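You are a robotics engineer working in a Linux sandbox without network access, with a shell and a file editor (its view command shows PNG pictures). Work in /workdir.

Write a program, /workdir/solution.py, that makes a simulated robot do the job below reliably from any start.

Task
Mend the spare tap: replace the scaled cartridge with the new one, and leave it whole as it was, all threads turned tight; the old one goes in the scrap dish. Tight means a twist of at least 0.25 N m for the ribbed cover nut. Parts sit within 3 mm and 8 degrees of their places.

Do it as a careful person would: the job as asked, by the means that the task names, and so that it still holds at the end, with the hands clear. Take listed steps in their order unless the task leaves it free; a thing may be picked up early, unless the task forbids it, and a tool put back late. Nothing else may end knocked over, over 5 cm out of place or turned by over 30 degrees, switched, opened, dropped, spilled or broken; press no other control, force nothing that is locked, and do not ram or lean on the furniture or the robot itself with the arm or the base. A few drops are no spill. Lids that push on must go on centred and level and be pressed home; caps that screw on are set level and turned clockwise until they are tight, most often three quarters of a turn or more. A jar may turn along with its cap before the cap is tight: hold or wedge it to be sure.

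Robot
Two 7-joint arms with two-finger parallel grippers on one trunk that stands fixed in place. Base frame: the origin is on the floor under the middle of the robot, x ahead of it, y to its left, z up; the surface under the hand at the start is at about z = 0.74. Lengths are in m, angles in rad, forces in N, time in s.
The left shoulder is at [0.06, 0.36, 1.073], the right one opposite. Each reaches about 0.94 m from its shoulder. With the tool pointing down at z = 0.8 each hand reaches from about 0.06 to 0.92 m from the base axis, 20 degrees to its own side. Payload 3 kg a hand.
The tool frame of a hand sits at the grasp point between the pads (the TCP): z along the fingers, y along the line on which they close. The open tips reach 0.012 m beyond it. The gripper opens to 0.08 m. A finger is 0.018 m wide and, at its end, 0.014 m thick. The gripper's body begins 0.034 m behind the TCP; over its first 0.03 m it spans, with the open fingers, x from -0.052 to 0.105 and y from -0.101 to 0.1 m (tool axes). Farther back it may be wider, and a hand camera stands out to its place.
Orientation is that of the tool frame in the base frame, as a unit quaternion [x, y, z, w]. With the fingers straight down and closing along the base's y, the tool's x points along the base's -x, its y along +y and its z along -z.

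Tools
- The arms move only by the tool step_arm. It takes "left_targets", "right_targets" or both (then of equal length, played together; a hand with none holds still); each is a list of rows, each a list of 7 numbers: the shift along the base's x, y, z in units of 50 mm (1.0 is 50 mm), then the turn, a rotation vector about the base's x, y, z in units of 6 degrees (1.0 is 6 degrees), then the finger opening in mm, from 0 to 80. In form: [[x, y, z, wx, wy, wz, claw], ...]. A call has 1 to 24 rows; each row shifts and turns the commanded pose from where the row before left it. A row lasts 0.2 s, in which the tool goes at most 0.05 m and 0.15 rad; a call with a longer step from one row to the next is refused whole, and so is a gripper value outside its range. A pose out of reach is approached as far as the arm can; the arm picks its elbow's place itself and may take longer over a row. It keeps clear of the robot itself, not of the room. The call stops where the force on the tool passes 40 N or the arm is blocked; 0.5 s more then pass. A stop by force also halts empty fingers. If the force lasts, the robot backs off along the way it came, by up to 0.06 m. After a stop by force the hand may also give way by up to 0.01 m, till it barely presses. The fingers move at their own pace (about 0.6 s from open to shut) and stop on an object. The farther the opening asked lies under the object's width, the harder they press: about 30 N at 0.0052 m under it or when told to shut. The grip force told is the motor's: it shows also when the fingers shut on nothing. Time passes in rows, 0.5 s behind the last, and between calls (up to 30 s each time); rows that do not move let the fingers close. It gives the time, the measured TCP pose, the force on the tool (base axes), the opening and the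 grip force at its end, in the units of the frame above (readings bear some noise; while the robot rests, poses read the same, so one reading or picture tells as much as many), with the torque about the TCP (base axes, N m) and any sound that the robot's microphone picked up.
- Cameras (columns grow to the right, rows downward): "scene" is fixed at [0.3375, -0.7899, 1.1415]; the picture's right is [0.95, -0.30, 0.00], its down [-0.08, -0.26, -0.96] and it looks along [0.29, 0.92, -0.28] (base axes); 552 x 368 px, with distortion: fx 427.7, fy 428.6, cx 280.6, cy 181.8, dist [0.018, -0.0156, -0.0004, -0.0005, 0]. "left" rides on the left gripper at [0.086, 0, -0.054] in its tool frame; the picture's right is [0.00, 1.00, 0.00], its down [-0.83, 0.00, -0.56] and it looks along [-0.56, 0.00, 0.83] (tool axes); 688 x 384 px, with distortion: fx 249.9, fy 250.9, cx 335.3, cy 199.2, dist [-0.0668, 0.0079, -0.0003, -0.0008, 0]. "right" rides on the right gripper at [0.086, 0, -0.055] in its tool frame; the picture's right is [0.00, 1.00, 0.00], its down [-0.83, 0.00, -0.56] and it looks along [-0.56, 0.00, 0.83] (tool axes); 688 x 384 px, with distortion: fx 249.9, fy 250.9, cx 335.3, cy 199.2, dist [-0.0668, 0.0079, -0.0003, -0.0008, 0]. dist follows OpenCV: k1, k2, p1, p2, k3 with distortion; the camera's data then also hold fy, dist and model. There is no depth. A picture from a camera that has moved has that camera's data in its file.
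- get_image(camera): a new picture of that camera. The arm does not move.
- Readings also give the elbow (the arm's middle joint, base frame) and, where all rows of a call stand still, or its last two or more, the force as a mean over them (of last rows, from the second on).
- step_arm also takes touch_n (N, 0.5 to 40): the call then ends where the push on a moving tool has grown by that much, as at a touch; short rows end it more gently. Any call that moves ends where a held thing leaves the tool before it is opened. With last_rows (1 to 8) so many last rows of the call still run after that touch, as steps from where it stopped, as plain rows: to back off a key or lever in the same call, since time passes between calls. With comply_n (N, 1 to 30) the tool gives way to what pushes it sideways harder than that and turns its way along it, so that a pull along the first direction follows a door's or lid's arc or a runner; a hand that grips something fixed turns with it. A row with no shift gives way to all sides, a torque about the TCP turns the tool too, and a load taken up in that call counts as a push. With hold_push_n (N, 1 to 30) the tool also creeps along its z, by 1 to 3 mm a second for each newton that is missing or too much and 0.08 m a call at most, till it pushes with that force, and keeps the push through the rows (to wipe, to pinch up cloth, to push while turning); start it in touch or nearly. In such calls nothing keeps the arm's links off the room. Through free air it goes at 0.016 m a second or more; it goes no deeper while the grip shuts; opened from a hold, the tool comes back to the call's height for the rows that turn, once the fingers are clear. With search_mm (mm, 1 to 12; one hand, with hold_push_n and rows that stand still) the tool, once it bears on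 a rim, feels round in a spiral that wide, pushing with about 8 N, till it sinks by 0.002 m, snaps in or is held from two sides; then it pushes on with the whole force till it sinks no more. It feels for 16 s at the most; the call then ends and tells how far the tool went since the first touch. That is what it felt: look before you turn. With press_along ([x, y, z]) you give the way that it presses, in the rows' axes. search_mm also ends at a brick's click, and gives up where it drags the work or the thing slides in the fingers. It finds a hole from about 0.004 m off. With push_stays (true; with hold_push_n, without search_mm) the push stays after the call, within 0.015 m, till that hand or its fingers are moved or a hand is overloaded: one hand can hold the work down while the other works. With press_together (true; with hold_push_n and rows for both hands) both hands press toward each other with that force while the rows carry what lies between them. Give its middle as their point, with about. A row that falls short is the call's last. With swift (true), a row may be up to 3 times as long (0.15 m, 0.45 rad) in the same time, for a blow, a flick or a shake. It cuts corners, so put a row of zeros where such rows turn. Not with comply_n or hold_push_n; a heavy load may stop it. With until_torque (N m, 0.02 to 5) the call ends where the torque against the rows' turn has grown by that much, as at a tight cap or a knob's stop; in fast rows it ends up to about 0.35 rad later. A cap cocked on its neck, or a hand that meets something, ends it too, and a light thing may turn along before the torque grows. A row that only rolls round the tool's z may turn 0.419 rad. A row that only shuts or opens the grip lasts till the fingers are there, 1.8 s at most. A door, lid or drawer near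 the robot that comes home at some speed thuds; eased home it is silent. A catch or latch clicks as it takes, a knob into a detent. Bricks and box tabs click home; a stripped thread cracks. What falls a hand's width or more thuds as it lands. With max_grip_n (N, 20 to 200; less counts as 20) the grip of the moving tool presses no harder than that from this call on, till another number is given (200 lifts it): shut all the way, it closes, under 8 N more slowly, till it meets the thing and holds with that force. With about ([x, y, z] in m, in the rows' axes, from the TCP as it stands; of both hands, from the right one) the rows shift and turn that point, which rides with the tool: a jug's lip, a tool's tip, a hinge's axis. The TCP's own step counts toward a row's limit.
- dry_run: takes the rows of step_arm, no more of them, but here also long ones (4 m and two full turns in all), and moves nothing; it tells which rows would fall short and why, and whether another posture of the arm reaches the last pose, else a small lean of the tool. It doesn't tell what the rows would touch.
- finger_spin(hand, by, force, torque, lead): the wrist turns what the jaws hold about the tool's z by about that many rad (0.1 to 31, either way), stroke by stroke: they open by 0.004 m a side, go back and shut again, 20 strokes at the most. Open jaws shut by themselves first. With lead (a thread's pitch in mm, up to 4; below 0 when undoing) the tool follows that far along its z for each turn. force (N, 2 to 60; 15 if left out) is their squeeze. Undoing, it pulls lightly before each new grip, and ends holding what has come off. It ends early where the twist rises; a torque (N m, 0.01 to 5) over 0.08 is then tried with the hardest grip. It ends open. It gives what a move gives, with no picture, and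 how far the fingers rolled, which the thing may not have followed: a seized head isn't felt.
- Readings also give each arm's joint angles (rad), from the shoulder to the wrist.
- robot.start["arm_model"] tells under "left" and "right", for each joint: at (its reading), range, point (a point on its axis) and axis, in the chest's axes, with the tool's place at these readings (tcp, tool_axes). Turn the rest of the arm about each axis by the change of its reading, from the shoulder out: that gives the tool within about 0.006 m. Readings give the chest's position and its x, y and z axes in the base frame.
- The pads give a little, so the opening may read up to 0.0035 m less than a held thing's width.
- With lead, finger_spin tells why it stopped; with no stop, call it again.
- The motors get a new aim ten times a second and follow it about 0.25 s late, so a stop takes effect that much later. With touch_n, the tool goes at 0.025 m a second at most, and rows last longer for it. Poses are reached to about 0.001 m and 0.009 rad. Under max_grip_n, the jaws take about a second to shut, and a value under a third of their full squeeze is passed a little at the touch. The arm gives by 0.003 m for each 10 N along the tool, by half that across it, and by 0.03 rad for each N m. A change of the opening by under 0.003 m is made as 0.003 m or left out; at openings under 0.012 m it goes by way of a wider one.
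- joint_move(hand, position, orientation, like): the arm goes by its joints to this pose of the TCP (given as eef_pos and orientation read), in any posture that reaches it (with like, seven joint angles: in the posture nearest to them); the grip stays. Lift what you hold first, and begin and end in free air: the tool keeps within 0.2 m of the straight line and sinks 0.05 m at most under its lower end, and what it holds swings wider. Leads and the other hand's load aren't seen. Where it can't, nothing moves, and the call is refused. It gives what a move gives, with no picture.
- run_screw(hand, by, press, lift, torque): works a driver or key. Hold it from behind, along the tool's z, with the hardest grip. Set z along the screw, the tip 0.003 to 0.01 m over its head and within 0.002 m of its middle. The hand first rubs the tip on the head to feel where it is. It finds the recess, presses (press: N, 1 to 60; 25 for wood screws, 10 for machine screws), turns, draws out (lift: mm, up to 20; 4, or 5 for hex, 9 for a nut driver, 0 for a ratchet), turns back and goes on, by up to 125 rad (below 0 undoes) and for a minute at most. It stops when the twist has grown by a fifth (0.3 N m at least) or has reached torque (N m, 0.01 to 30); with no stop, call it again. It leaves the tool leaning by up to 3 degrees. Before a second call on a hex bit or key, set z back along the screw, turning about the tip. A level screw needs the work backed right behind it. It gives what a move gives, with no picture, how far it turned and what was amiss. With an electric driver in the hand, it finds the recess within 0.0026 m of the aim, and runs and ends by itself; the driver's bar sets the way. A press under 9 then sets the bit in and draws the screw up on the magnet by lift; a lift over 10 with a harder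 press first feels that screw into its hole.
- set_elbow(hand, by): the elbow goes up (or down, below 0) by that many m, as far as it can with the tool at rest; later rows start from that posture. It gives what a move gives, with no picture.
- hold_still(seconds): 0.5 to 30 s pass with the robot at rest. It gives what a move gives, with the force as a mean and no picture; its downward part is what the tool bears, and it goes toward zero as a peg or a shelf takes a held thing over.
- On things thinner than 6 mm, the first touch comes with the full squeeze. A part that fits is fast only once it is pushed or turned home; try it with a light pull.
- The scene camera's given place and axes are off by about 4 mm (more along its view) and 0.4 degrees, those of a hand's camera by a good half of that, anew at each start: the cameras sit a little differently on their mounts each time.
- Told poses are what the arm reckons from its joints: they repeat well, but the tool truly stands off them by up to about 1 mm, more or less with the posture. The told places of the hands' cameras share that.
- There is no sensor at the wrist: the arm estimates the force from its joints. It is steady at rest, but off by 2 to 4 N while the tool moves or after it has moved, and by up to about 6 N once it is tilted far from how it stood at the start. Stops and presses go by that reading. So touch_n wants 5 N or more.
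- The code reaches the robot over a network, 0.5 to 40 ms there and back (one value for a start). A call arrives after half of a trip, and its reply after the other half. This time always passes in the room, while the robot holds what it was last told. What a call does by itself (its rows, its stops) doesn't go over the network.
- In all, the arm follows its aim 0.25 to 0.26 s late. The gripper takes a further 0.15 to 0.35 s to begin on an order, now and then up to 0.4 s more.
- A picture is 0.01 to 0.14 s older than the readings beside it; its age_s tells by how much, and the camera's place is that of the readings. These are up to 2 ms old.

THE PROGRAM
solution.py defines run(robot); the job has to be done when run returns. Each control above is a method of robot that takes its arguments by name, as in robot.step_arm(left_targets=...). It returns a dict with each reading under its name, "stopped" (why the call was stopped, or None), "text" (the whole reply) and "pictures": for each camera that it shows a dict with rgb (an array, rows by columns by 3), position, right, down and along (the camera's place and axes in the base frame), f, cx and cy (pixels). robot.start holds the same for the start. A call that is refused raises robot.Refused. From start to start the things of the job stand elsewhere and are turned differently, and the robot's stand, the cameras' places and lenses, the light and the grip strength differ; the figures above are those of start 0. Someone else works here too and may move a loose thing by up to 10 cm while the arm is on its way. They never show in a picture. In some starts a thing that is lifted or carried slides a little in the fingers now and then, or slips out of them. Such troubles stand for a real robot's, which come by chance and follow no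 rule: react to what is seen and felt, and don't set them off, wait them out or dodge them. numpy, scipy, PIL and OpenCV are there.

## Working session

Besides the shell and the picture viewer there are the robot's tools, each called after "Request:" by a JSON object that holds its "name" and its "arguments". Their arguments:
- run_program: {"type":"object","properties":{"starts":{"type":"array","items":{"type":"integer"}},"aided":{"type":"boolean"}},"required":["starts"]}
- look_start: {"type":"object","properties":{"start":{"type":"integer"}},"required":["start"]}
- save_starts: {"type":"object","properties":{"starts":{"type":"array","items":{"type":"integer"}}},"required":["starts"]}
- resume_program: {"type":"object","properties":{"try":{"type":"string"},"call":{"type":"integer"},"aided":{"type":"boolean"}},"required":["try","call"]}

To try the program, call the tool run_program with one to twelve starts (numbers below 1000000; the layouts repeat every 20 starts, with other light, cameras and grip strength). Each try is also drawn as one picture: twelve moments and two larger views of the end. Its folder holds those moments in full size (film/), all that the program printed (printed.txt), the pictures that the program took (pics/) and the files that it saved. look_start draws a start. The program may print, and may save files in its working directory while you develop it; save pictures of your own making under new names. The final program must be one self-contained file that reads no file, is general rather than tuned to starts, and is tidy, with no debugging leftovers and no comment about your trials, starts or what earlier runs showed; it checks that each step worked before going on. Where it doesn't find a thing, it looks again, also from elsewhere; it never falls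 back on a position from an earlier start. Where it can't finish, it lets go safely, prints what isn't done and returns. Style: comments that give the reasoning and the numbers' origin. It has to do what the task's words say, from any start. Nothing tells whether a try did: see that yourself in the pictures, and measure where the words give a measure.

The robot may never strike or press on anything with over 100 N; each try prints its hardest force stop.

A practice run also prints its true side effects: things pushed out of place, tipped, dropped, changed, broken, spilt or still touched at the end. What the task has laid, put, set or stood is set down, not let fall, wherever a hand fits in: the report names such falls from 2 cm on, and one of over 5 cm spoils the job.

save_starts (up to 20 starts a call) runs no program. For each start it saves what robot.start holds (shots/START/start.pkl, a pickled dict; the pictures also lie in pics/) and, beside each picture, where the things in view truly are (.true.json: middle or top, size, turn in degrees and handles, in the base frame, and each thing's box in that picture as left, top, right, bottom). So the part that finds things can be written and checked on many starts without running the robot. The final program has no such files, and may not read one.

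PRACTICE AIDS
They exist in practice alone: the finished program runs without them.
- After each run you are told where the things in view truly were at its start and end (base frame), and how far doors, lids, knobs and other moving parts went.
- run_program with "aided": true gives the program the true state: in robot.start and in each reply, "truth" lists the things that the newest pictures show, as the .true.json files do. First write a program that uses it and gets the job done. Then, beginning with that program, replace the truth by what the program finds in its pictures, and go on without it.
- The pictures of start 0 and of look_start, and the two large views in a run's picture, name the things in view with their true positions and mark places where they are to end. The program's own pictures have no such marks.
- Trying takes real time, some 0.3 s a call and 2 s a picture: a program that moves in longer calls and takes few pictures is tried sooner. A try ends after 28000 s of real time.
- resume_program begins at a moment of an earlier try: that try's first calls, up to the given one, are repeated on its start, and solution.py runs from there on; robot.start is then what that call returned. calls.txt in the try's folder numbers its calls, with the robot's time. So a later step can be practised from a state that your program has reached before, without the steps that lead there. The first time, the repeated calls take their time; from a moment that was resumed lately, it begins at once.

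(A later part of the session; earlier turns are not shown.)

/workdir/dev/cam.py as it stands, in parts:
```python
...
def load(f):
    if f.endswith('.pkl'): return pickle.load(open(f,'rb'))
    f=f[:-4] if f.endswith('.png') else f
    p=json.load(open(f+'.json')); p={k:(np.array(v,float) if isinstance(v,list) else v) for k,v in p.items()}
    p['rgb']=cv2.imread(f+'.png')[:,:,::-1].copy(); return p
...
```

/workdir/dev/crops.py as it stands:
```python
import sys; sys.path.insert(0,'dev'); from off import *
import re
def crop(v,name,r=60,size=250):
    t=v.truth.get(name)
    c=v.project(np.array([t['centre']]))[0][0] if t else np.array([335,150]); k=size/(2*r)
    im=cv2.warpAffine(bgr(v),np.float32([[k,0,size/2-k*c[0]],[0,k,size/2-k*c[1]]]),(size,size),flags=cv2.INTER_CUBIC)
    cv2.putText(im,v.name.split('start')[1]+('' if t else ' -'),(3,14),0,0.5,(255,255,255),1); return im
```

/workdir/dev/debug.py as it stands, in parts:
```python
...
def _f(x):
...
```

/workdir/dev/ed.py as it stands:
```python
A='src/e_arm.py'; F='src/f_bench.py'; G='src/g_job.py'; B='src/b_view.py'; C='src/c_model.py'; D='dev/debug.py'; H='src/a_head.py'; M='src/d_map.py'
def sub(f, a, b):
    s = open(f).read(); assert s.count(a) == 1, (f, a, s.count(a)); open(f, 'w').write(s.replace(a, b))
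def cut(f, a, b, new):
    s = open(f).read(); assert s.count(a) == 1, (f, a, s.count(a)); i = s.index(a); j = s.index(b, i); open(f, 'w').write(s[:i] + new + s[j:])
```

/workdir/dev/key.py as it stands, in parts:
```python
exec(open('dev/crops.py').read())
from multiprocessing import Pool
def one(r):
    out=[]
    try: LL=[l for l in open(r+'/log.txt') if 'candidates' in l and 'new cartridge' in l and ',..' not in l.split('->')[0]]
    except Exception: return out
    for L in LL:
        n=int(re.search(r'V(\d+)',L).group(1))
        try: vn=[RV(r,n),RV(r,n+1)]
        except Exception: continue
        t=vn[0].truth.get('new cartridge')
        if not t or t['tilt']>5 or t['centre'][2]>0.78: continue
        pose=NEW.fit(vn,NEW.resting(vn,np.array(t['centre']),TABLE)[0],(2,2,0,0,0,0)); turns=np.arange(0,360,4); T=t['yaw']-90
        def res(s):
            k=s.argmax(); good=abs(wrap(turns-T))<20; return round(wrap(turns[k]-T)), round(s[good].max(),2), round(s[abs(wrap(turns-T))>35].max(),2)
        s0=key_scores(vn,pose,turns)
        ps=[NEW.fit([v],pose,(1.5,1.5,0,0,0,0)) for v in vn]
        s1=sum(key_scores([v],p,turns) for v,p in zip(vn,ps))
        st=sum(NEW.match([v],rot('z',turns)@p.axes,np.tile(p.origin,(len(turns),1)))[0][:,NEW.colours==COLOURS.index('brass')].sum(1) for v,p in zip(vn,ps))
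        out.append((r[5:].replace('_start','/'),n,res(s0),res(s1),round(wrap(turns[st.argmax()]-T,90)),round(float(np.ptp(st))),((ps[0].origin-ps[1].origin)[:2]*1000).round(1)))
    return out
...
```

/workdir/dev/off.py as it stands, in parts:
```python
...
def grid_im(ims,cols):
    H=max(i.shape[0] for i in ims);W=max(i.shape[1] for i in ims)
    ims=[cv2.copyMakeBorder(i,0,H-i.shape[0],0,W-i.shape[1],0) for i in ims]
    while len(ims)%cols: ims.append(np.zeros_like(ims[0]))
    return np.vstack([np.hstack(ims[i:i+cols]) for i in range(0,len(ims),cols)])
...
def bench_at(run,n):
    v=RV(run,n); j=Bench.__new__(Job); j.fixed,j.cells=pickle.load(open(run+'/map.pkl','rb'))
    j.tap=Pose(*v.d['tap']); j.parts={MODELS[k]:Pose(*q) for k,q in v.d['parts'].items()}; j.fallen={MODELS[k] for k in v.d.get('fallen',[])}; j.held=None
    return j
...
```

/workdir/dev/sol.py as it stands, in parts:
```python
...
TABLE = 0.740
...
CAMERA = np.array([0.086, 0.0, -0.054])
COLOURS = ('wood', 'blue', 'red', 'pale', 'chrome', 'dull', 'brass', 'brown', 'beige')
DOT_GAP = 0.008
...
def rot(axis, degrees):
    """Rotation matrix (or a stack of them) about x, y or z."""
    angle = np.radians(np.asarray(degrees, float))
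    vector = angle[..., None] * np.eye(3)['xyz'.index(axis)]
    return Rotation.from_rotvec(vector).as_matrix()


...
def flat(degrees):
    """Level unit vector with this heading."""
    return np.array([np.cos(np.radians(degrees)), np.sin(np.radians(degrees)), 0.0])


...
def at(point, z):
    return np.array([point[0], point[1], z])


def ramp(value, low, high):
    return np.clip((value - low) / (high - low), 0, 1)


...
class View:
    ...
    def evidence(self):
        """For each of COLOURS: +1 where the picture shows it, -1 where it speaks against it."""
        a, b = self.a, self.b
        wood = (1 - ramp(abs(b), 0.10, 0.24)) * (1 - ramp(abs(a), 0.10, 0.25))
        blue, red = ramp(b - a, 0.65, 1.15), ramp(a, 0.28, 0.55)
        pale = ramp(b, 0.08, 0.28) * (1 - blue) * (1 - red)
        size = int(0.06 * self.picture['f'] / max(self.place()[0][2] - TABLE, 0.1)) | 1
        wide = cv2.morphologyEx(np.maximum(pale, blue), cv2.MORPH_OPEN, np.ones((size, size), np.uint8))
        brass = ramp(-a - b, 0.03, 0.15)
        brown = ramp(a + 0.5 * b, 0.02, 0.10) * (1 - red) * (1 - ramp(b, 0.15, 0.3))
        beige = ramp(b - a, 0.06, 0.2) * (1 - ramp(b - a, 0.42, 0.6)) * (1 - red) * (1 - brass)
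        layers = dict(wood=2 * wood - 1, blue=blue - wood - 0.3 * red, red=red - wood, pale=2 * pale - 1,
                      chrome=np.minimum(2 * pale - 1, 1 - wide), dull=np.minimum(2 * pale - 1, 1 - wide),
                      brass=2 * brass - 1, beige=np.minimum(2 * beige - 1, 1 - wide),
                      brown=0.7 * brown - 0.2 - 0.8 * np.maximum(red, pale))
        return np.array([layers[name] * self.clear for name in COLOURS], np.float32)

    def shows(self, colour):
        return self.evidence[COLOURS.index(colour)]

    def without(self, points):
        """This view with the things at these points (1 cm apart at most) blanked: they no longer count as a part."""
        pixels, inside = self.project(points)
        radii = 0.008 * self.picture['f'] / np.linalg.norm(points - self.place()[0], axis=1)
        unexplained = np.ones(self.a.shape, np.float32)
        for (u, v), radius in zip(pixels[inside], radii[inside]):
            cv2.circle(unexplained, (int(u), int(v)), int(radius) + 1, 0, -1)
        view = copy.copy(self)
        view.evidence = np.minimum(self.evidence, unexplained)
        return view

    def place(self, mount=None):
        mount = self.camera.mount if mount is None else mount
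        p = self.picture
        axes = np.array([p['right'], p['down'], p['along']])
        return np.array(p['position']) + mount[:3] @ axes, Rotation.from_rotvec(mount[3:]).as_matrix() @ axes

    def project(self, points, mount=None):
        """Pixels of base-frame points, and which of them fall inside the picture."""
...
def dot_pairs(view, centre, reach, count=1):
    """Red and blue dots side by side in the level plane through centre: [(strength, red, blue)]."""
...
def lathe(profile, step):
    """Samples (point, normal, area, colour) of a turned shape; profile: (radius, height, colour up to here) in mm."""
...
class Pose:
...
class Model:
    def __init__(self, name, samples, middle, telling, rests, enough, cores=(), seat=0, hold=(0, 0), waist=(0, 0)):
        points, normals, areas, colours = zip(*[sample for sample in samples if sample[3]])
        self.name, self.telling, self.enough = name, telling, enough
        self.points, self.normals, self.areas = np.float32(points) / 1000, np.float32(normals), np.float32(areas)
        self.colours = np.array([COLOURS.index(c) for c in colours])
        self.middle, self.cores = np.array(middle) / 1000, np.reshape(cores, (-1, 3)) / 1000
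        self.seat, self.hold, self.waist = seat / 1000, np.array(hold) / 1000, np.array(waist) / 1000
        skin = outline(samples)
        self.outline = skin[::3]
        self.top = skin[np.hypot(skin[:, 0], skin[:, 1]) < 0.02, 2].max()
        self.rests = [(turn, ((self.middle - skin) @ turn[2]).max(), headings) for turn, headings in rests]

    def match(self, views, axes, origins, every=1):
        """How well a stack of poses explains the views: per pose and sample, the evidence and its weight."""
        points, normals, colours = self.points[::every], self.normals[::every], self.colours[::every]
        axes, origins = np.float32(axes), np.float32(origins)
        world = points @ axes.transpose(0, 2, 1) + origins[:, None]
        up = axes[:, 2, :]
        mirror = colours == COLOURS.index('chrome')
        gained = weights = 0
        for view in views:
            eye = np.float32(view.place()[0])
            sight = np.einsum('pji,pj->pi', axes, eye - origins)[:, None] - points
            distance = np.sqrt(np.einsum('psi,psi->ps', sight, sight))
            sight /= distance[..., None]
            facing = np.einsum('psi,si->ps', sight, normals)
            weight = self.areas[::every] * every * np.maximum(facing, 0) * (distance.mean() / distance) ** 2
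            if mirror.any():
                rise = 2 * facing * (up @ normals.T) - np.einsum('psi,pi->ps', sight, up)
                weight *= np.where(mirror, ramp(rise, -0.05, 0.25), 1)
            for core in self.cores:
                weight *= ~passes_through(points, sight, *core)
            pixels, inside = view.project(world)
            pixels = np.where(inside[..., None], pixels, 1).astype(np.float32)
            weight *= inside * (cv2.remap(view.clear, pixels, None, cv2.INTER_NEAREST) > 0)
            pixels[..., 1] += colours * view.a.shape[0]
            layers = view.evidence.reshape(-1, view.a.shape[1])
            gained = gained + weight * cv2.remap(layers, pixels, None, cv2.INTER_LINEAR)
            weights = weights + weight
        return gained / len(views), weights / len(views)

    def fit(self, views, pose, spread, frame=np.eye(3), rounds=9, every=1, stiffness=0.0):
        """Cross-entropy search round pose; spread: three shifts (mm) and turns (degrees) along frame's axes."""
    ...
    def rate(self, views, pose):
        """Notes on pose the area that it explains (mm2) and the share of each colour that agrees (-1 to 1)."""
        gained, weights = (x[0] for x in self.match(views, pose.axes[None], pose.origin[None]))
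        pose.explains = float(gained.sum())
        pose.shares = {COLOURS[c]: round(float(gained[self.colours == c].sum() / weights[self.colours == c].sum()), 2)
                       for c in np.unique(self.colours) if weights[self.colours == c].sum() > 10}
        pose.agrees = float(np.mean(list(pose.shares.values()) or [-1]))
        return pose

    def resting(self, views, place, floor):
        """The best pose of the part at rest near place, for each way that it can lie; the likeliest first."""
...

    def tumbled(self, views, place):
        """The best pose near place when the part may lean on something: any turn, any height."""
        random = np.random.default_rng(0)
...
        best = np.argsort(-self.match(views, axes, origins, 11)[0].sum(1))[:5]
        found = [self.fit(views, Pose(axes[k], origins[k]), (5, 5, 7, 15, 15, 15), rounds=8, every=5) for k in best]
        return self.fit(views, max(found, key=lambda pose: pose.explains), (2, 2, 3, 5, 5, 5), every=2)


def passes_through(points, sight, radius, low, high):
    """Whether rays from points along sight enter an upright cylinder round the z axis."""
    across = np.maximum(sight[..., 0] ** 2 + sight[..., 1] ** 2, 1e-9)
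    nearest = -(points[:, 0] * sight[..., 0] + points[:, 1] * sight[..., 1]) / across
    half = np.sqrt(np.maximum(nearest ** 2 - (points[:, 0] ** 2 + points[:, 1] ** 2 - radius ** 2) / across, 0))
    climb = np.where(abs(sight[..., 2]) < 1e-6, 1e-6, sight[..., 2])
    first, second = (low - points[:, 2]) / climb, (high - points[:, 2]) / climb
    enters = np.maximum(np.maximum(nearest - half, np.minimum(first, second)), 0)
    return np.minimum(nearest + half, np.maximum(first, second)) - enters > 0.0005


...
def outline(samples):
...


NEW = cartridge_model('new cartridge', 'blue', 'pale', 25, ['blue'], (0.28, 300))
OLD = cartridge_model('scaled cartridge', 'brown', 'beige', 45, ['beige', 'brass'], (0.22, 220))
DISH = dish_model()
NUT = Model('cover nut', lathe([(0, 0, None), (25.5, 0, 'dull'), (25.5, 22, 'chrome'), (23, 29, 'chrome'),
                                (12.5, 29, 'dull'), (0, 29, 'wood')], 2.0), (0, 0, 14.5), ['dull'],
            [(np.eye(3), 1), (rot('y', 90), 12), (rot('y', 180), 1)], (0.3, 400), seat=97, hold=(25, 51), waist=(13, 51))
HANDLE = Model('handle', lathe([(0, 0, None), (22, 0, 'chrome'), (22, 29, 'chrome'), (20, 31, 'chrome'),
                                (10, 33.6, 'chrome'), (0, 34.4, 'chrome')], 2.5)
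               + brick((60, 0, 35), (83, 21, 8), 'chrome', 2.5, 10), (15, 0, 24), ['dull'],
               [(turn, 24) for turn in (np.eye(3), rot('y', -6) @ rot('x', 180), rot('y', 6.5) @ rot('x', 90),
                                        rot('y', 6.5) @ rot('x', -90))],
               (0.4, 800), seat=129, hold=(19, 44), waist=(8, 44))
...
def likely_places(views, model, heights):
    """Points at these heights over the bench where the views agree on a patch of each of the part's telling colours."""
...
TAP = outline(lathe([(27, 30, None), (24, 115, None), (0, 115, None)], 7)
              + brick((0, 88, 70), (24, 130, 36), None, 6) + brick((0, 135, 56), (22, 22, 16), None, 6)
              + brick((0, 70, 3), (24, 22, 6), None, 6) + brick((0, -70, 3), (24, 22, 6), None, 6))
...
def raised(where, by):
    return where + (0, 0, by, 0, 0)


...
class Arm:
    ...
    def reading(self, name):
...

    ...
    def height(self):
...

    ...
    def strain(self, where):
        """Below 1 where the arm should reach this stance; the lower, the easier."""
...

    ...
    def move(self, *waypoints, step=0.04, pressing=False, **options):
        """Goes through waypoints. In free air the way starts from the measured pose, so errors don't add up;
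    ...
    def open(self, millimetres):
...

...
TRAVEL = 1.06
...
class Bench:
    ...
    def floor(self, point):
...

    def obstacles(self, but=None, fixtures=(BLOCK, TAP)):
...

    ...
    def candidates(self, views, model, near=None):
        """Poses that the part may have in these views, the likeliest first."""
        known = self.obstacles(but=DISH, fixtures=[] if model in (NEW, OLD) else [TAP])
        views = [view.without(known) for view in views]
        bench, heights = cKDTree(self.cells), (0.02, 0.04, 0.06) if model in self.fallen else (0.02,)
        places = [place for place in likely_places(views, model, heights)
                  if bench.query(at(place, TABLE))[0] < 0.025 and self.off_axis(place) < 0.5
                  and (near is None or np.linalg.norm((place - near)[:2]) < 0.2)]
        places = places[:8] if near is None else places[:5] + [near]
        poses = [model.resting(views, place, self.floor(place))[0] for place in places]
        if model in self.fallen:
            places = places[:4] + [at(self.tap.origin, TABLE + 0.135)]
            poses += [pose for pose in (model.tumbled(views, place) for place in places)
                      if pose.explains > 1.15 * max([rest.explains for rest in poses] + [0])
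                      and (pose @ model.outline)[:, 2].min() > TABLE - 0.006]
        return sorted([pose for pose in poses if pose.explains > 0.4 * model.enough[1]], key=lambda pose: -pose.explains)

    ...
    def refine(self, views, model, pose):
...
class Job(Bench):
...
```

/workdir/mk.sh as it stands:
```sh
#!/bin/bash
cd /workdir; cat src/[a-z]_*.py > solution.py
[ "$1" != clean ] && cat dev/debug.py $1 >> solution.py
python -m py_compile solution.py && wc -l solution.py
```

View /workdir/v/a.png

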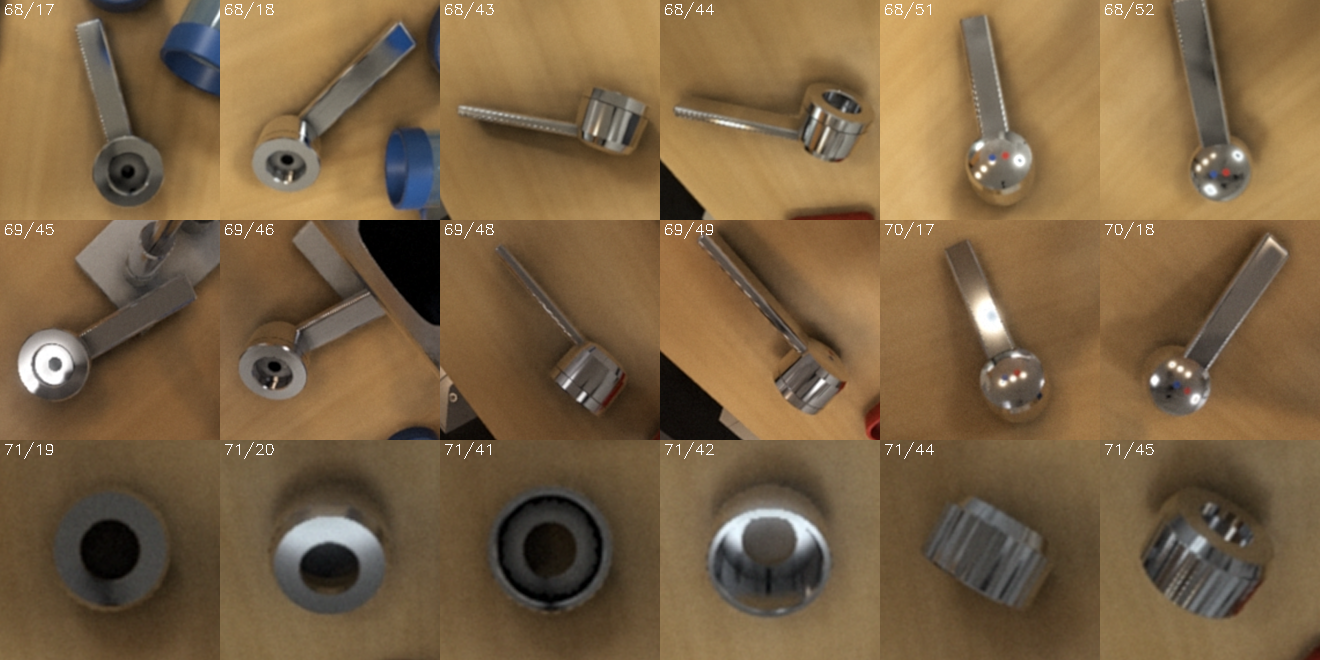

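```bash
cd /workdir && python - <<'EOF'
exec(open('dev/ed.py').read())
sub(H, "'brass', 'brown', 'beige')", "'hole', 'brass', 'brown', 'beige')")
sub(B, "        brass = ramp(-a - b", "        dark = ramp(-self.light, 1.3, 1.9)\n        brass = ramp(-a - b")
cut(B, "        layers = dict(", "                      brass=2", """        metal = np.minimum(2 * pale - 1, 1 - wide)
        layers = dict(wood=2 * wood - 1, blue=blue - wood - 0.3 * red, red=red - wood, pale=2 * pale - 1,
                      chrome=metal, dull=metal * (1 - dark), hole=1 - 2 * pale * (1 - dark),
""")
cut(B, "    def without(self", "    def place(", '''    def without(self, points, bench):
        """This view with all that is known blanked, so that it no longer counts as a part: the things at these
        points (1 cm apart at most) and whatever is seen past the edge of the bench (a tree of its cells)."""
        p, (origin, axes) = self.picture, self.place()
        rows, columns = self.a.shape
        pixels = np.float32(np.mgrid[2:columns:4, 2:rows:4].T)
        lens = np.array([[p['f'], 0, p['cx']], [0, p['fy'], p['cy']], [0, 0, 1]])
        rays = cv2.undistortPoints(pixels.reshape(-1, 1, 2), lens, np.array(p['dist'], float))[:, 0] @ axes[:2] + axes[2]
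        ground = origin + rays * (origin[2] - TABLE) / np.maximum(-rays[:, 2:], 1e-3)
        on_bench = bench.query(ground, distance_upper_bound=0.018)[0] < 1
        unexplained = cv2.resize(np.float32(on_bench).reshape(pixels.shape[:2]), (columns, rows))
        pixels, inside = self.project(points)
        radii = 0.006 * p['f'] / np.linalg.norm(points - origin, axis=1)
        for (u, v), radius in zip(pixels[inside], radii[inside]):
            cv2.circle(unexplained, (int(u), int(v)), int(radius) + 1, 0, -1)
        view = copy.copy(self)
        view.evidence = np.minimum(self.evidence, unexplained)
        return view

''')
cut(F, "        views = [view.without(known)", "        places = [place for", """        bench, heights = cKDTree(self.cells), (0.02, 0.04, 0.06) if model in self.fallen else (0.02,)
        views = [view.without(known, bench) for view in views]
""")
cut(C, "NUT = Model(", "HANDLE = Model", """NUT = Model('cover nut', lathe([(0, 26, None), (12.5, 26, 'hole'), (22, 26, 'dull'), (22, 4, 'chrome'), (22, 0, None), (25.5, 0, 'chrome'),
                                (25.5, 22, 'chrome'), (23, 29, 'chrome'), (12.5, 29, 'chrome'), (0, 29, 'hole')], 2.0),
            (0, 0, 14.5), ['dull'], [(np.eye(3), 1), (rot('y', 90), 12), (rot('y', 180), 1)], (0.3, 400),
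            mouth=22, seat=97, hold=(25, 51), waist=(13, 51))
""")
sub(C, "cores=(), seat=0,", "cores=(), mouth=0, seat=0,")
sub(C, "        skin = outline(samples)\n", "        self.mouth = mouth / 1000\n        skin = outline(samples)\n")
sub(C, "            pixels, inside = view.project(world)\n", """            if self.mouth:
                hollow = (np.hypot(points[:, 0], points[:, 1]) < self.mouth + 1e-4) & (normals[:, 2] < 0.5)
                exits = points[:, :2] + sight[..., :2] * points[:, 2:] / np.maximum(-sight[..., 2:], 1e-3)
                weight *= ~hollow | (np.linalg.norm(exits, axis=2) < self.mouth)
            pixels, inside = view.project(world)
""")
sub(C, "(np.eye(3), rot('y', -6) @ rot('x', 180),", "(np.eye(3), rot('y', 25), rot('y', -6) @ rot('x', 180),")
cut(C, "    def tumbled(", "\n\ndef passes_through", '''    def tumbled(self, views, place, rests):
        """The best pose near place when the part may lean on something: any turn, any height. The search
        starts from the poses at rest and from the best of many at random."""
        random = np.random.default_rng(0)
        axes = Rotation.random(9000, random).as_matrix()
        origins = place + random.normal(0, 0.011, (len(axes), 3)) - axes @ self.middle
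        best = np.argsort(-self.match(views, axes, origins, 11)[0].sum(1))[:4]
        found = [self.fit(views, pose, (5, 5, 7, 15, 15, 15), rounds=8, every=5)
                 for pose in rests + [Pose(axes[k], origins[k]) for k in best]]
        return self.fit(views, max(found, key=lambda pose: pose.explains), (2, 2, 3, 5, 5, 5), every=2)
''')
cut(F, "        poses = [model.resting(", "        return sorted([pose for pose in poses", """        rests = [model.resting(views, place, self.floor(place)) for place in places]
        poses = [found[0] for found in rests]
        if model in self.fallen:
            starts = list(zip(places[:3], rests)) + [(at(self.tap.origin, TABLE + 0.135), [])]
            poses += [pose for pose in (model.tumbled(views, place, found) for place, found in starts)
                      if pose.explains > 1.15 * max([rest.explains for rest in poses] + [0])
                      and (pose @ model.outline)[:, 2].min() > TABLE - 0.006]
""")
EOF
cat > dev/evalp.py <<'EOF'
exec(open('dev/crops.py').read())
from multiprocessing import Pool
import sys
MID={NUT:(0,0,0.0145),HANDLE:(0.0395,0,0.0228),NEW:(0,0,0.0345),OLD:(0,0,0.0345)}
def cases(r):
    out=[]; last={}
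    for L in open(r+'/log.txt'):
        m=re.search(r'candidates\(\[V(\d+),V(\d+)(,\.\.)?\], ([a-z ]+)\)',L)
        if not m or m.group(4) not in sys.argv[1].split(','): continue
        n=int(m.group(1)); name=m.group(4); k=2
        if m.group(3):
            if not os.path.exists(f'{r}/V{n+2:03d}.pkl'): continue
            P=[pickle.load(open(f'{r}/V{n+i:03d}.pkl','rb'))['hand'][1][2] for i in range(3)]
            if all(abs(z-TRAVEL)<0.004 for z in P): continue
            k=3
        d=pickle.load(open(f'{r}/V{n:03d}.pkl','rb')); t=d['truth'].get(TN.get(name,name))
        if not t: continue
        v=RV(r,n); uv=v.project(np.array([t['centre']]))[0][0]
        if np.hypot(*(uv-(335,150)))>70: continue
        key=(tuple(np.round(np.array(t['centre'])*200)),t['tilt'])
        if last.get(name)!=key: out.append((r,n,k,name))
        last[name]=key
    return out
def one(c):
    r,n,k,name=c; model=MODELS[name]; vs=[RV(r,n+i) for i in range(k)]; t=vs[0].truth[TN.get(name,name)]; T=np.array(t['centre'])
    j=bench_at(r,n); j.parts.pop(model,None); known=j.obstacles(but=DISH,fixtures=[] if model in (NEW,OLD) else [TAP])
    ps=j.candidates(vs,model,T+(0.005,-0.005,0)); tag=r[5:].replace('_start','/')+'/%d %s%s T%d'%(n,name[:1],'F'*(model in j.fallen),t['tilt'])
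    if not ps: return tag+' NONE',False
    p=j.refine(vs,model,ps[0]); e=np.linalg.norm(p@MID[model]-T)*1000; ok=abs(p.lean-t['tilt'])<10 and e<6
    ms=[v.without(known,cKDTree(j.cells)) for v in vs]; rs=model.resting(ms,ps[0]@model.middle,j.floor(T))
    margin=rs[0].explains/max(rs[1].explains,1)
    return tag+' l%.0f e%.1f ag%.2f ex%.0f | '%(p.lean,e,p.agrees,ps[0].explains)+' '.join('%.0f:%.0f'%(q.lean,q.explains) for q in rs[:3]), ok and margin>1.15
runs=sum([sorted(glob.glob(f'runs/{x}_*')) for x in sys.argv[2:]],[])
R=Pool(8).map(one,sum(map(cases,runs),[]),1)
print(sum(ok for _,ok in R),'of',len(R))
for s,ok in R:
    if not ok or os.environ.get('ALL'): print('  ' if ok else '!!',s)
EOF
ALL=1 python dev/evalp.py "cover nut,handle" 031 023
```

```text
27 of 33
   031/68/17 hF T175 l174 e0.8 ag0.87 ex2043 | 174:2044 25:1721 0:1173
   031/68/19 cF T0 l0 e0.9 ag0.86 ex1612 | 0:1611 180:539 90:461
   031/68/36 hF T93 l90 e1.6 ag0.78 ex1166 | 90:1144 90:481 25:310
!! 031/68/46 hF T25 l25 e0.4 ag0.55 ex1354 | 25:1355 174:1231 90:962
   031/69/17 hF T170 l174 e4.4 ag0.98 ex2253 | 174:2255 0:1639 25:1560
   031/69/19 cF T0 l0 e1.3 ag0.90 ex1460 | 0:1460 90:546 180:488
   031/69/38 hF T170 l174 e4.3 ag0.93 ex2201 | 174:2201 25:1872 0:1708
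   031/69/43 hF T170 l174 e4.9 ag0.93 ex2368 | 174:2371 25:1708 0:1565
   031/69/48 hF T93 l90 e2.6 ag0.78 ex1282 | 90:1279 90:471 25:198
!! 031/69/53 hF T25 l25 e1.7 ag0.75 ex2435 | 25:2424 174:2297 0:1965
!! 031/69/71 hF T25 l25 e0.8 ag0.76 ex2441 | 25:2443 174:2265 0:1968
!! 031/70/17 hF T25 l25 e1.5 ag0.76 ex2420 | 25:2413 174:2148 0:1741
   031/70/38 cF T0 l0 e1.1 ag0.72 ex1433 | 0:1433 90:464 180:324
   031/71/15 hF T0 l0 e1.3 ag0.86 ex2780 | 0:2778 25:2096 174:1930
   031/71/17 cF T0 l0 e0.6 ag0.86 ex1506 | 0:1504 180:601 90:572
!! 031/71/36 cF T116 l90 e2.8 ag0.23 ex746 | 90:743 0:707 180:272
   031/71/39 cF T180 l180 e0.5 ag0.78 ex1412 | 180:1413 0:1113 90:552
   031/71/44 cF T90 l90 e0.6 ag0.86 ex1006 | 90:1005 0:201 180:102
   031/71/47 cF T90 l90 e0.9 ag0.58 ex1094 | 90:1093 0:114 180:89
   031/72/15 hF T175 l174 e2.4 ag0.88 ex2697 | 174:2688 25:2317 90:1433
   031/72/19 cF T0 l0 e1.4 ag0.96 ex1702 | 0:1702 180:620 90:502
!! 031/72/38 hF T93 l90 e80.8 ag0.40 ex528 | 90:597 90:524 25:125
   023/43/44 c T0 l0 e1.6 ag0.82 ex1533 | 0:1533 180:486 90:382
   023/43/47 c T0 l0 e1.3 ag0.82 ex1577 | 0:1576 90:520 180:493
   023/49/24 c T0 l0 e1.9 ag0.92 ex1633 | 0:1633 180:588 90:481
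   023/49/29 c T0 l0 e1.6 ag0.81 ex1527 | 0:1526 90:531 180:465
   023/49/32 c T0 l0 e1.4 ag0.91 ex1613 | 0:1613 90:601 180:554
   023/49/35 h T0 l0 e1.0 ag0.84 ex2702 | 0:2705 25:1958 174:1689
   023/52/27 c T0 l0 e1.7 ag0.85 ex1535 | 0:1535 90:441 180:436
   023/52/30 h T0 l0 e0.4 ag0.84 ex2729 | 0:2730 25:2112 174:1855
   023/53/24 c T0 l0 e0.7 ag0.90 ex1591 | 0:1591 180:546 90:463
   023/53/29 c T0 l0 e0.9 ag0.95 ex1659 | 0:1659 180:536 90:323
   023/53/32 h T0 l0 e0.5 ag0.85 ex2497 | 0:2498 25:1917 174:1601
```

```bash
cd /workdir && python - <<'EOF'
exec(open('dev/crops.py').read())
r='runs/031_start72'; j=bench_at(r,38); j.parts.pop(HANDLE,None); vs=[RV(r,38),RV(r,39)]
known=j.obstacles(but=DISH,fixtures=[TAP]); ms=[v.without(known,cKDTree(j.cells)) for v in vs]
print([(p*1000).round() for p in likely_places(ms,HANDLE,(0.02,0.04,0.06))[:4]],vs[0].truth['tap handle'])
ims=[]
for v,m in zip(vs,ms):
    im=bgr(v); im[m.shows('dull')>0.3,1]=255; im[(m.shows('dull')<0.1)&(v.shows('dull')>0.3),2]=255; ims.append(im[:300,80:600])
cv2.imwrite('v/a.png',grid_im(ims,2))
for r,n in (('68',17),('68',46),('69',17),('69',38),('69',43),('69',48),('69',53),('69',71),('70',17),('71',15),('72',15)):
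    vs=[RV('runs/031_start'+r,n+i) for i in (0,1)]; t=vs[0].truth['tap handle']
    c=np.array(t['centre'])-0.035*flat(t['yaw']-90)*(1 if t['tilt']<60 else -1)
    rs=HANDLE.resting(vs,c,TABLE)
    print(r,n,t['tilt'],[(round(p.lean),round(p.explains),[round(q[0][0],2) if q else 0 for q in [dot_pairs(v,p@(0,0,HANDLE.top),0.02) for v in vs]]) for p in rs if p.lean<45 or p.lean>170])
EOF
dev/L 71 780 819 200 | head -12; dev/K 68 655 682
```

```text
[array([ 345., -135.,  760.]), array([ 280., -200.,  760.]), array([285., -50., 780.]), array([ 280., -130.,  760.])] {'name': 'tap handle', 'centre': [0.377, -0.111, 0.757], 'size': [0.044, 0.123, 0.046], 'yaw': -139.0, 'tilt': 93, 'foot_top_z': [0.728, 0.787], 'n': 38}
68 17 175 [(174, 2808, [0, 0]), (25, 2379, [0, 0.08]), (0, 1717, [0, 0])]
68 46 25 [(25, 1356, [0.42, 0.37]), (174, 1235, [0.43, 0.33]), (0, 539, [0.42, 0.37])]
69 17 170 [(174, 3104, [0, 0.07]), (0, 2717, [0, 0.08]), (25, 2295, [0, 0.07])]
69 38 170 [(174, 3000, [0, 0]), (0, 2592, [0, 0.07]), (25, 2565, [0, 0.06])]
69 43 170 [(174, 2988, [0, 0]), (0, 2448, [0, 0.07]), (25, 2224, [0, 0.08])]
69 48 93 [(25, -485, [0, 0]), (174, -793, [0.06, 0]), (0, -953, [0, 0])]
69 53 25 [(25, 2440, [0.24, 0.47]), (174, 2304, [0.25, 0]), (0, 1969, [0.24, 0.46])]
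69 71 25 [(25, 2438, [0.25, 0.49]), (174, 2263, [0.26, 0.07]), (0, 1969, [0.25, 0.49])]
70 17 25 [(25, 2418, [0.27, 0.47]), (174, 2145, [0.29, 0.38]), (0, 1740, [0.27, 0.47])]
71 15 0 [(0, 2779, [0.47, 0.38]), (25, 2078, [0.46, 0.38]), (174, 1929, [0.47, 0.14])]
72 15 175 [(174, 2692, [0, 0]), (25, 2318, [0.07, 0.1]), (0, 1318, [0, 0.1])]
 784 lower([439.3 158.2 769. 2. -30. ], 8) -> False @[440.2 156.7 769.7 2. -29.5] F[2.3, -0.6, -0.4] T-0.07 op73.5 g0.0
 787 grip(0.051) -> True @[439.1 158.4 768.8 2. -30.1] F[2.5, -0.6, -1.2] T-0.1 op54.6 g35.5
 788 set_down([[0.06677,[470. 170. 740.]],[0.05104,[460. 210. 740.]],..], 51, 1)
 794 !! set_down Blocked()
 794 !! turn_over Blocked()
 794 !! screw_nut_on Blocked()
 819 END tap P([618. 124.2 740. ] y-179.7 l0.0) left mount [-0.0008 -0.0022 -0.003 0.0021 -0.0006 -0.0001] pics 77 real 921 cpu 109
662 plan [0,left,..]  | 676 low [209 225 761 -88 15] F z761 | 680 grip F op0.0
```

View /workdir/v/a.png

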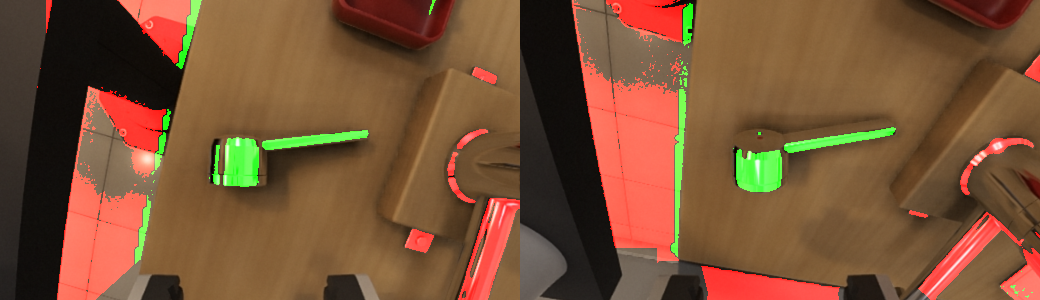

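```bash
cd /workdir && python - <<'EOF'
exec(open('dev/ed.py').read())
sub(B, "distance_upper_bound=0.018", "distance_upper_bound=0.01")
sub(C, "[(turn, 24) for turn in", "[(turn, 60) for turn in")
sub(C, "        pose.agrees = float(", """        if self is HANDLE and pose.lean < 45:
            dots = [pair for view in views for pair in dot_pairs(view, pose @ (0, 0, self.top), 0.012)]
            pose.explains *= 1.15 if any(strength > 0.2 for strength, _, _ in dots) else 0.9
        pose.agrees = float(""")
EOF
python dev/evalp.py "cover nut,handle" 031 023; awk '$2>=786 && $2<=800' runs/031_start71/calls.txt | tr '\n' ';'
cat > dev/x1.py <<'EOF'

def run(robot):
    j = Job(robot); arm = j.arm = j.main = j.arms[1]; arm.claw = 0
    print([l for l in robot.start['text'].split('\n') if not l.startswith(('right', 'chest', 'left_ft', 'left_torque', 'left_grip'))])
    print(_f(arm.here), arm.strain(arm.here), [x['range'] for x in robot.start.get('arm_model', {}).get('left', {}).get('joints', [])])
    for k in range(2):
        h = arm.here; r = arm.move(raised(h, 0.04)); print(r, _f(arm.here), arm.reading('joint angles'), [l for l in arm.readings['text'].split('\n') if not l.startswith(('right', 'chest', 'left', 'time'))])
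EOF
./mk.sh dev/x1.py
```

```text
32 of 33
!! 031/71/36 cF T116 l90 e2.8 ag0.23 ex746 | 90:743 0:707 180:272
423 786.9 s step_arm;424 787.8 s step_arm;425 789.3 s dry_run;426 789.4 s dry_run;427 789.5 s dry_run;428 789.5 s dry_run;429 792.9 s step_arm;430 793.6 s step_arm;431 794.4 s step_arm;432 795.3 s step_arm;433 796.2 s step_arm;434 796.9 s step_arm;435 798.0 s step_arm;436 798.9 s step_arm;437 799.6 s step_arm;1438 solution.py
```

Request:
{"name": "resume_program", "arguments": {"try": "runs/031_start71", "call": 429}}

```text
start 71: the program ran to its end; ended at 794 s after 2 calls; force stops 0; side effects: tap nut is still touched; picture: runs/032_start71/film.png
truly, at the start (base frame, m): new cartridge middle [0.661, 0.044, 0.774], turned -160.0 degrees; ribbed cover nut middle [0.618, 0.124, 0.852], turned -90.0 degrees; tap handle middle [0.579, 0.124, 0.892], turned -90.0 degrees; scrap dish top [0.519, 0.021, 0.744], turned 55.0 degrees; swan-neck spout middle [0.45, 0.486, 0.833], turned -90.0 degrees; filter housing middle [0.653, 0.419, 0.8], turned 90.0 degrees; filter housing middle [0.603, 0.509, 0.8], turned 90.0 degrees; inlet elbow middle [0.486, 0.536, 0.769], turned -90.0 degrees; filter housing middle [0.723, 0.509, 0.8], turned 90.0 degrees; fitting stand middle [0.478, 0.534, 0.752], turned -90.0 degrees; vent stopper middle [0.478, 0.584, 0.764], turned -90.0 degrees
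truly, at the end (base frame, m): new cartridge middle [0.617, 0.124, 0.859], turned -90.0 degrees; ribbed cover nut middle [0.444, 0.177, 0.816], turned -107.0 degrees; tap handle middle [0.541, 0.284, 0.763], turned -99.0 degrees; scaled cartridge middle [0.519, 0.021, 0.778], turned -6.0 degrees; scrap dish top [0.519, 0.021, 0.744], turned 55.0 degrees; scrap dish middle [0.519, 0.021, 0.751], turned -125.0 degrees; swan-neck spout middle [0.45, 0.486, 0.833], turned -90.0 degrees; filter housing middle [0.653, 0.419, 0.8], turned 90.0 degrees; inlet elbow middle [0.486, 0.536, 0.769], turned -90.0 degrees; fitting stand middle [0.478, 0.534, 0.752], turned -90.0 degrees; filter housing middle [0.603, 0.509, 0.8], turned 90.0 degrees; leaflet middle [0.833, 0.221, 0.873], turned -86.0 degrees; vent stopper middle [0.478, 0.584, 0.764], turned -90.0 degrees; filter housing middle [0.723, 0.509, 0.8], turned 90.0 degrees
['time_s: 792.9', 'left_eef_pos: [0.4443, 0.175, 0.8033]', 'left_orientation: [0.285, 0.957, -0.013, 0.052]', 'left_opening: 0.0546', 'left_joint angles: [-2.086, -0.644, 2.325, 2.213, -2.149, -0.569, 2.053]', 'left_elbow: [0.2279, 0.185, 1.292]', 'left hand out of reach, approached as far as the arm can: row 9 (row 9: joint 6, 7 at its end (1 is at the shoulder); short by 0.002 m and 0.105 rad)', "left joints allow a turn about the tool's z of: [6.283, 0.0]"]
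[444.3 175.  803.3 -33.2  -6.1] 0.33487711975506107 []
None [443.5 176.4 811.4 -33.3  -6.1] [-2.063, -0.632, 2.297, 2.218, -2.164, -0.583, 2.065] []
None [442.2 176.9 820.7 -33.2  -6.7] [-2.046, -0.606, 2.276, 2.234, -2.171, -0.585, 2.063] []
```

```bash
cd /workdir && wc -l src/*.py && cat src/a_head.py src/e_arm.py
```

```text
   48 src/a_head.py
  176 src/b_view.py
  234 src/c_model.py
   58 src/d_map.py
  179 src/e_arm.py
  355 src/f_bench.py
  302 src/g_job.py
 1352 total
import copy
import functools
import itertools

import cv2
import numpy as np
from scipy import ndimage
from scipy.optimize import least_squares
from scipy.spatial import cKDTree
from scipy.spatial.transform import Rotation

TABLE = 0.740
UP = np.array([0.0, 0.0, 1.0])
DOWN = np.diag([-1.0, 1.0, -1.0])
CAMERA = np.array([0.086, 0.0, -0.054])
COLOURS = ('wood', 'blue', 'red', 'pale', 'chrome', 'dull', 'hole', 'brass', 'brown', 'beige')
DOT_GAP = 0.008
DOTS_Z = 0.9036
PITCH = 0.002


def rot(axis, degrees):
    """Rotation matrix (or a stack of them) about x, y or z."""
    angle = np.radians(np.asarray(degrees, float))
    vector = angle[..., None] * np.eye(3)['xyz'.index(axis)]
    return Rotation.from_rotvec(vector).as_matrix()


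def heading(vector):
    return float(np.degrees(np.arctan2(vector[1], vector[0])))


def flat(degrees):
    """Level unit vector with this heading."""
    return np.array([np.cos(np.radians(degrees)), np.sin(np.radians(degrees)), 0.0])


def wrap(degrees, period=360.0):
    return (degrees + period / 2) % period - period / 2


def at(point, z):
    return np.array([point[0], point[1], z])


def ramp(value, low, high):
    return np.clip((value - low) / (high - low), 0, 1)



class Slipped(Exception):
    """The part has left the fingers."""


class Blocked(Exception):
    """The hand met something or didn't get where it was sent."""


class GiveUp(Exception):
    """The job can't be finished."""


def stance(point, yaw, tilt=0.0):
    """A hand pose as five numbers: the TCP, the heading, and the lean about the closing line (above 0: camera up)."""
    return np.array([*point, yaw, tilt], float)


def tool(where):
    return Pose(rot('z', where[3]) @ rot('y', where[4]) @ DOWN, where[:3])


def raised(where, by):
    return where + (0, 0, by, 0, 0)


def drawn_back(where, by):
    return where - (*(by * tool(where).axes[:, 2]), 0, 0)


def between(start, goal, step, turn):
    """Stances from after start up to goal, at most step metres and turn degrees apart."""
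    change = goal - start
    count = int(np.ceil(max(np.linalg.norm(change[:3]) / step, np.hypot(*change[3:]) / turn, 1e-6)))
    return [start + change * (k + 1) / count for k in range(count)]


class Arm:
    def __init__(self, robot, name, readings):
        self.robot, self.name, self.readings = robot, name, readings
        self.side = 1 if name == 'left' else -1
        self.shoulder = np.array([0.06, 0.36 * self.side, 1.073])
        self.camera = Camera()
        self.claw = min(self.opening * 1000, 80)
        self.width = None
        self.aim = self.pose
        self.heard = ''

    def reading(self, name):
        return self.readings[f'{self.name}_{name}']

    @property
    def pose(self):
        return Pose(Rotation.from_quat(self.reading('orientation')).as_matrix(), self.reading('eef_pos'))

    @property
    def opening(self):
        return self.reading('opening')

    @property
    def height(self):
        return self.reading('eef_pos')[2]

    def as_stance(self, pose, near):
        yaw = near + wrap(heading(pose.axes[:, 1]) - 90 - near)
        lean = rot('z', -yaw) @ pose.axes @ DOWN
        return stance(pose.origin, yaw, np.degrees(np.arctan2(lean[0, 2], lean[2, 2])))

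    @property
    def here(self):
        wrist = self.side * np.degrees(self.reading('joint angles')[6])
        return self.as_stance(self.pose, heading(self.pose.origin - self.shoulder) + wrist)

    def short_of(self, where):
        return np.linalg.norm(self.pose.origin - where[:3])

    def easy_yaw(self, point):
        """The heading at which the last joint is in the middle of its range."""
        return heading(point[:3] - self.shoulder) - 45 * self.side

    def stance_for(self, pose):
        return self.as_stance(pose, self.easy_yaw(pose.origin))

    def strain(self, where):
        """Below 1 where the arm should reach this stance; the lower, the easier."""
        wrist = drawn_back(where, 0.207)[:3] - self.shoulder
        return max(abs(where[3] - self.easy_yaw(where)) / 150, (np.linalg.norm(wrist) - 0.5) / 0.3,
                   (0.5 - np.linalg.norm(wrist)) / 0.27)

    def rows(self, start, stances):
        rows = []
        for pose in map(tool, stances):
            turn = Rotation.from_matrix(pose.axes @ start.axes.T).as_rotvec(degrees=True)
            rows.append([float(x) for x in (*(pose.origin - start.origin) / 0.05, *turn / 6, self.claw)])
            start = pose
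        return rows

    def reaches(self, waypoints):
        waypoints = [self.here, *waypoints]
        stances = [s for a, b in zip(waypoints, waypoints[1:]) for s in between(a, b, 0.3, 80)]
        try:
            reply = self.robot.dry_run(**{f'{self.name}_targets': self.rows(self.pose, stances)})
        except self.robot.Refused:
            return False
        return 'fall short' not in reply['text']

    def note(self, reply):
        self.readings.update(reply)
        self.heard += ''.join(line for line in reply['text'].split('\n') if line.startswith('heard'))
        if self.width and self.opening < self.width - 0.004:
            self.width = None
            raise Slipped()
        return reply

    def play(self, rows, **options):
        """Runs rows; tells why they were stopped, or None."""
        for first in range(0, len(rows), 24):
            reply = self.note(self.robot.step_arm(**{f'{self.name}_targets': rows[first:first + 24]}, **options))
            if reply['stopped'] or 'hold_push_n' in options:
                self.aim = self.pose
                return reply['stopped']
        return None

    def move(self, *waypoints, step=0.04, pressing=False, **options):
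        """Goes through waypoints. In free air the way starts from the measured pose, so errors don't add up;
        while pressing it starts from the last aim, so the push is kept."""
        start = self.aim if pressing else self.pose
        last, stances = self.as_stance(start, self.here[3]), []
        for waypoint in waypoints:
            stances += between(last, waypoint, step, 7.5) + [waypoint] * (waypoint is not waypoints[-1])
            last = waypoint
        self.aim = tool(last)
        return self.play(self.rows(start, stances), **options)

    def go(self, *waypoints, **options):
        """A move that must arrive. One that starts from a push falls short by the arm's give and is made good."""
        stopped = self.move(*waypoints, **options)
        if not stopped and self.short_of(waypoints[-1]) > 0.004:
            stopped = self.move(waypoints[-1], **options)
        if stopped or self.short_of(waypoints[-1]) > 0.01:
            raise Blocked()

    def settle(self, where, **options):
        """Goes there and trims what the arm is off, to half a millimetre."""
        self.go(where, **options)
        for _ in range(3):
            off = self.here - where
            if np.linalg.norm(off[:3]) < 0.0005 and np.hypot(*off[3:]) < 0.5:
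                break
            self.go(where)

    def lower(self, where, push=6.0):
        """Goes slowly towards where; tells whether it was stopped by a touch."""
        return bool(self.move(where, step=0.002, touch_n=push))

    def stand(self, count=1, **options):
        return self.play([[0.0] * 6 + [self.claw]] * count, **options)

    def turn(self, degrees, **options):
        """Turns about the vertical, 2 degrees a row, and waits for the arm to follow."""
        count = int(np.ceil(abs(degrees) / 2))
        self.aim = Pose(rot('z', degrees) @ self.aim.axes, self.aim.origin)
        self.play([[0.0] * 5 + [degrees / count / 6, self.claw]] * count + [[0.0] * 6 + [self.claw]] * 3, **options)

    def open(self, millimetres):
        self.claw, self.width = float(min(millimetres, 80)), None
        self.stand()

    def grip(self, width):
        """Shuts the fingers; tells whether they hold something of this width (the pads give up to 3.5 mm)."""
        self.claw = 0.0
        self.stand()
        self.width = self.opening if -0.004 < self.opening - width < 0.005 else None
        return self.width is not None

    def look(self):
        reply = self.note(self.robot.get_image(camera=self.name))
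        return View(reply['pictures'][self.name], self.camera, self.pose, self.opening)
```

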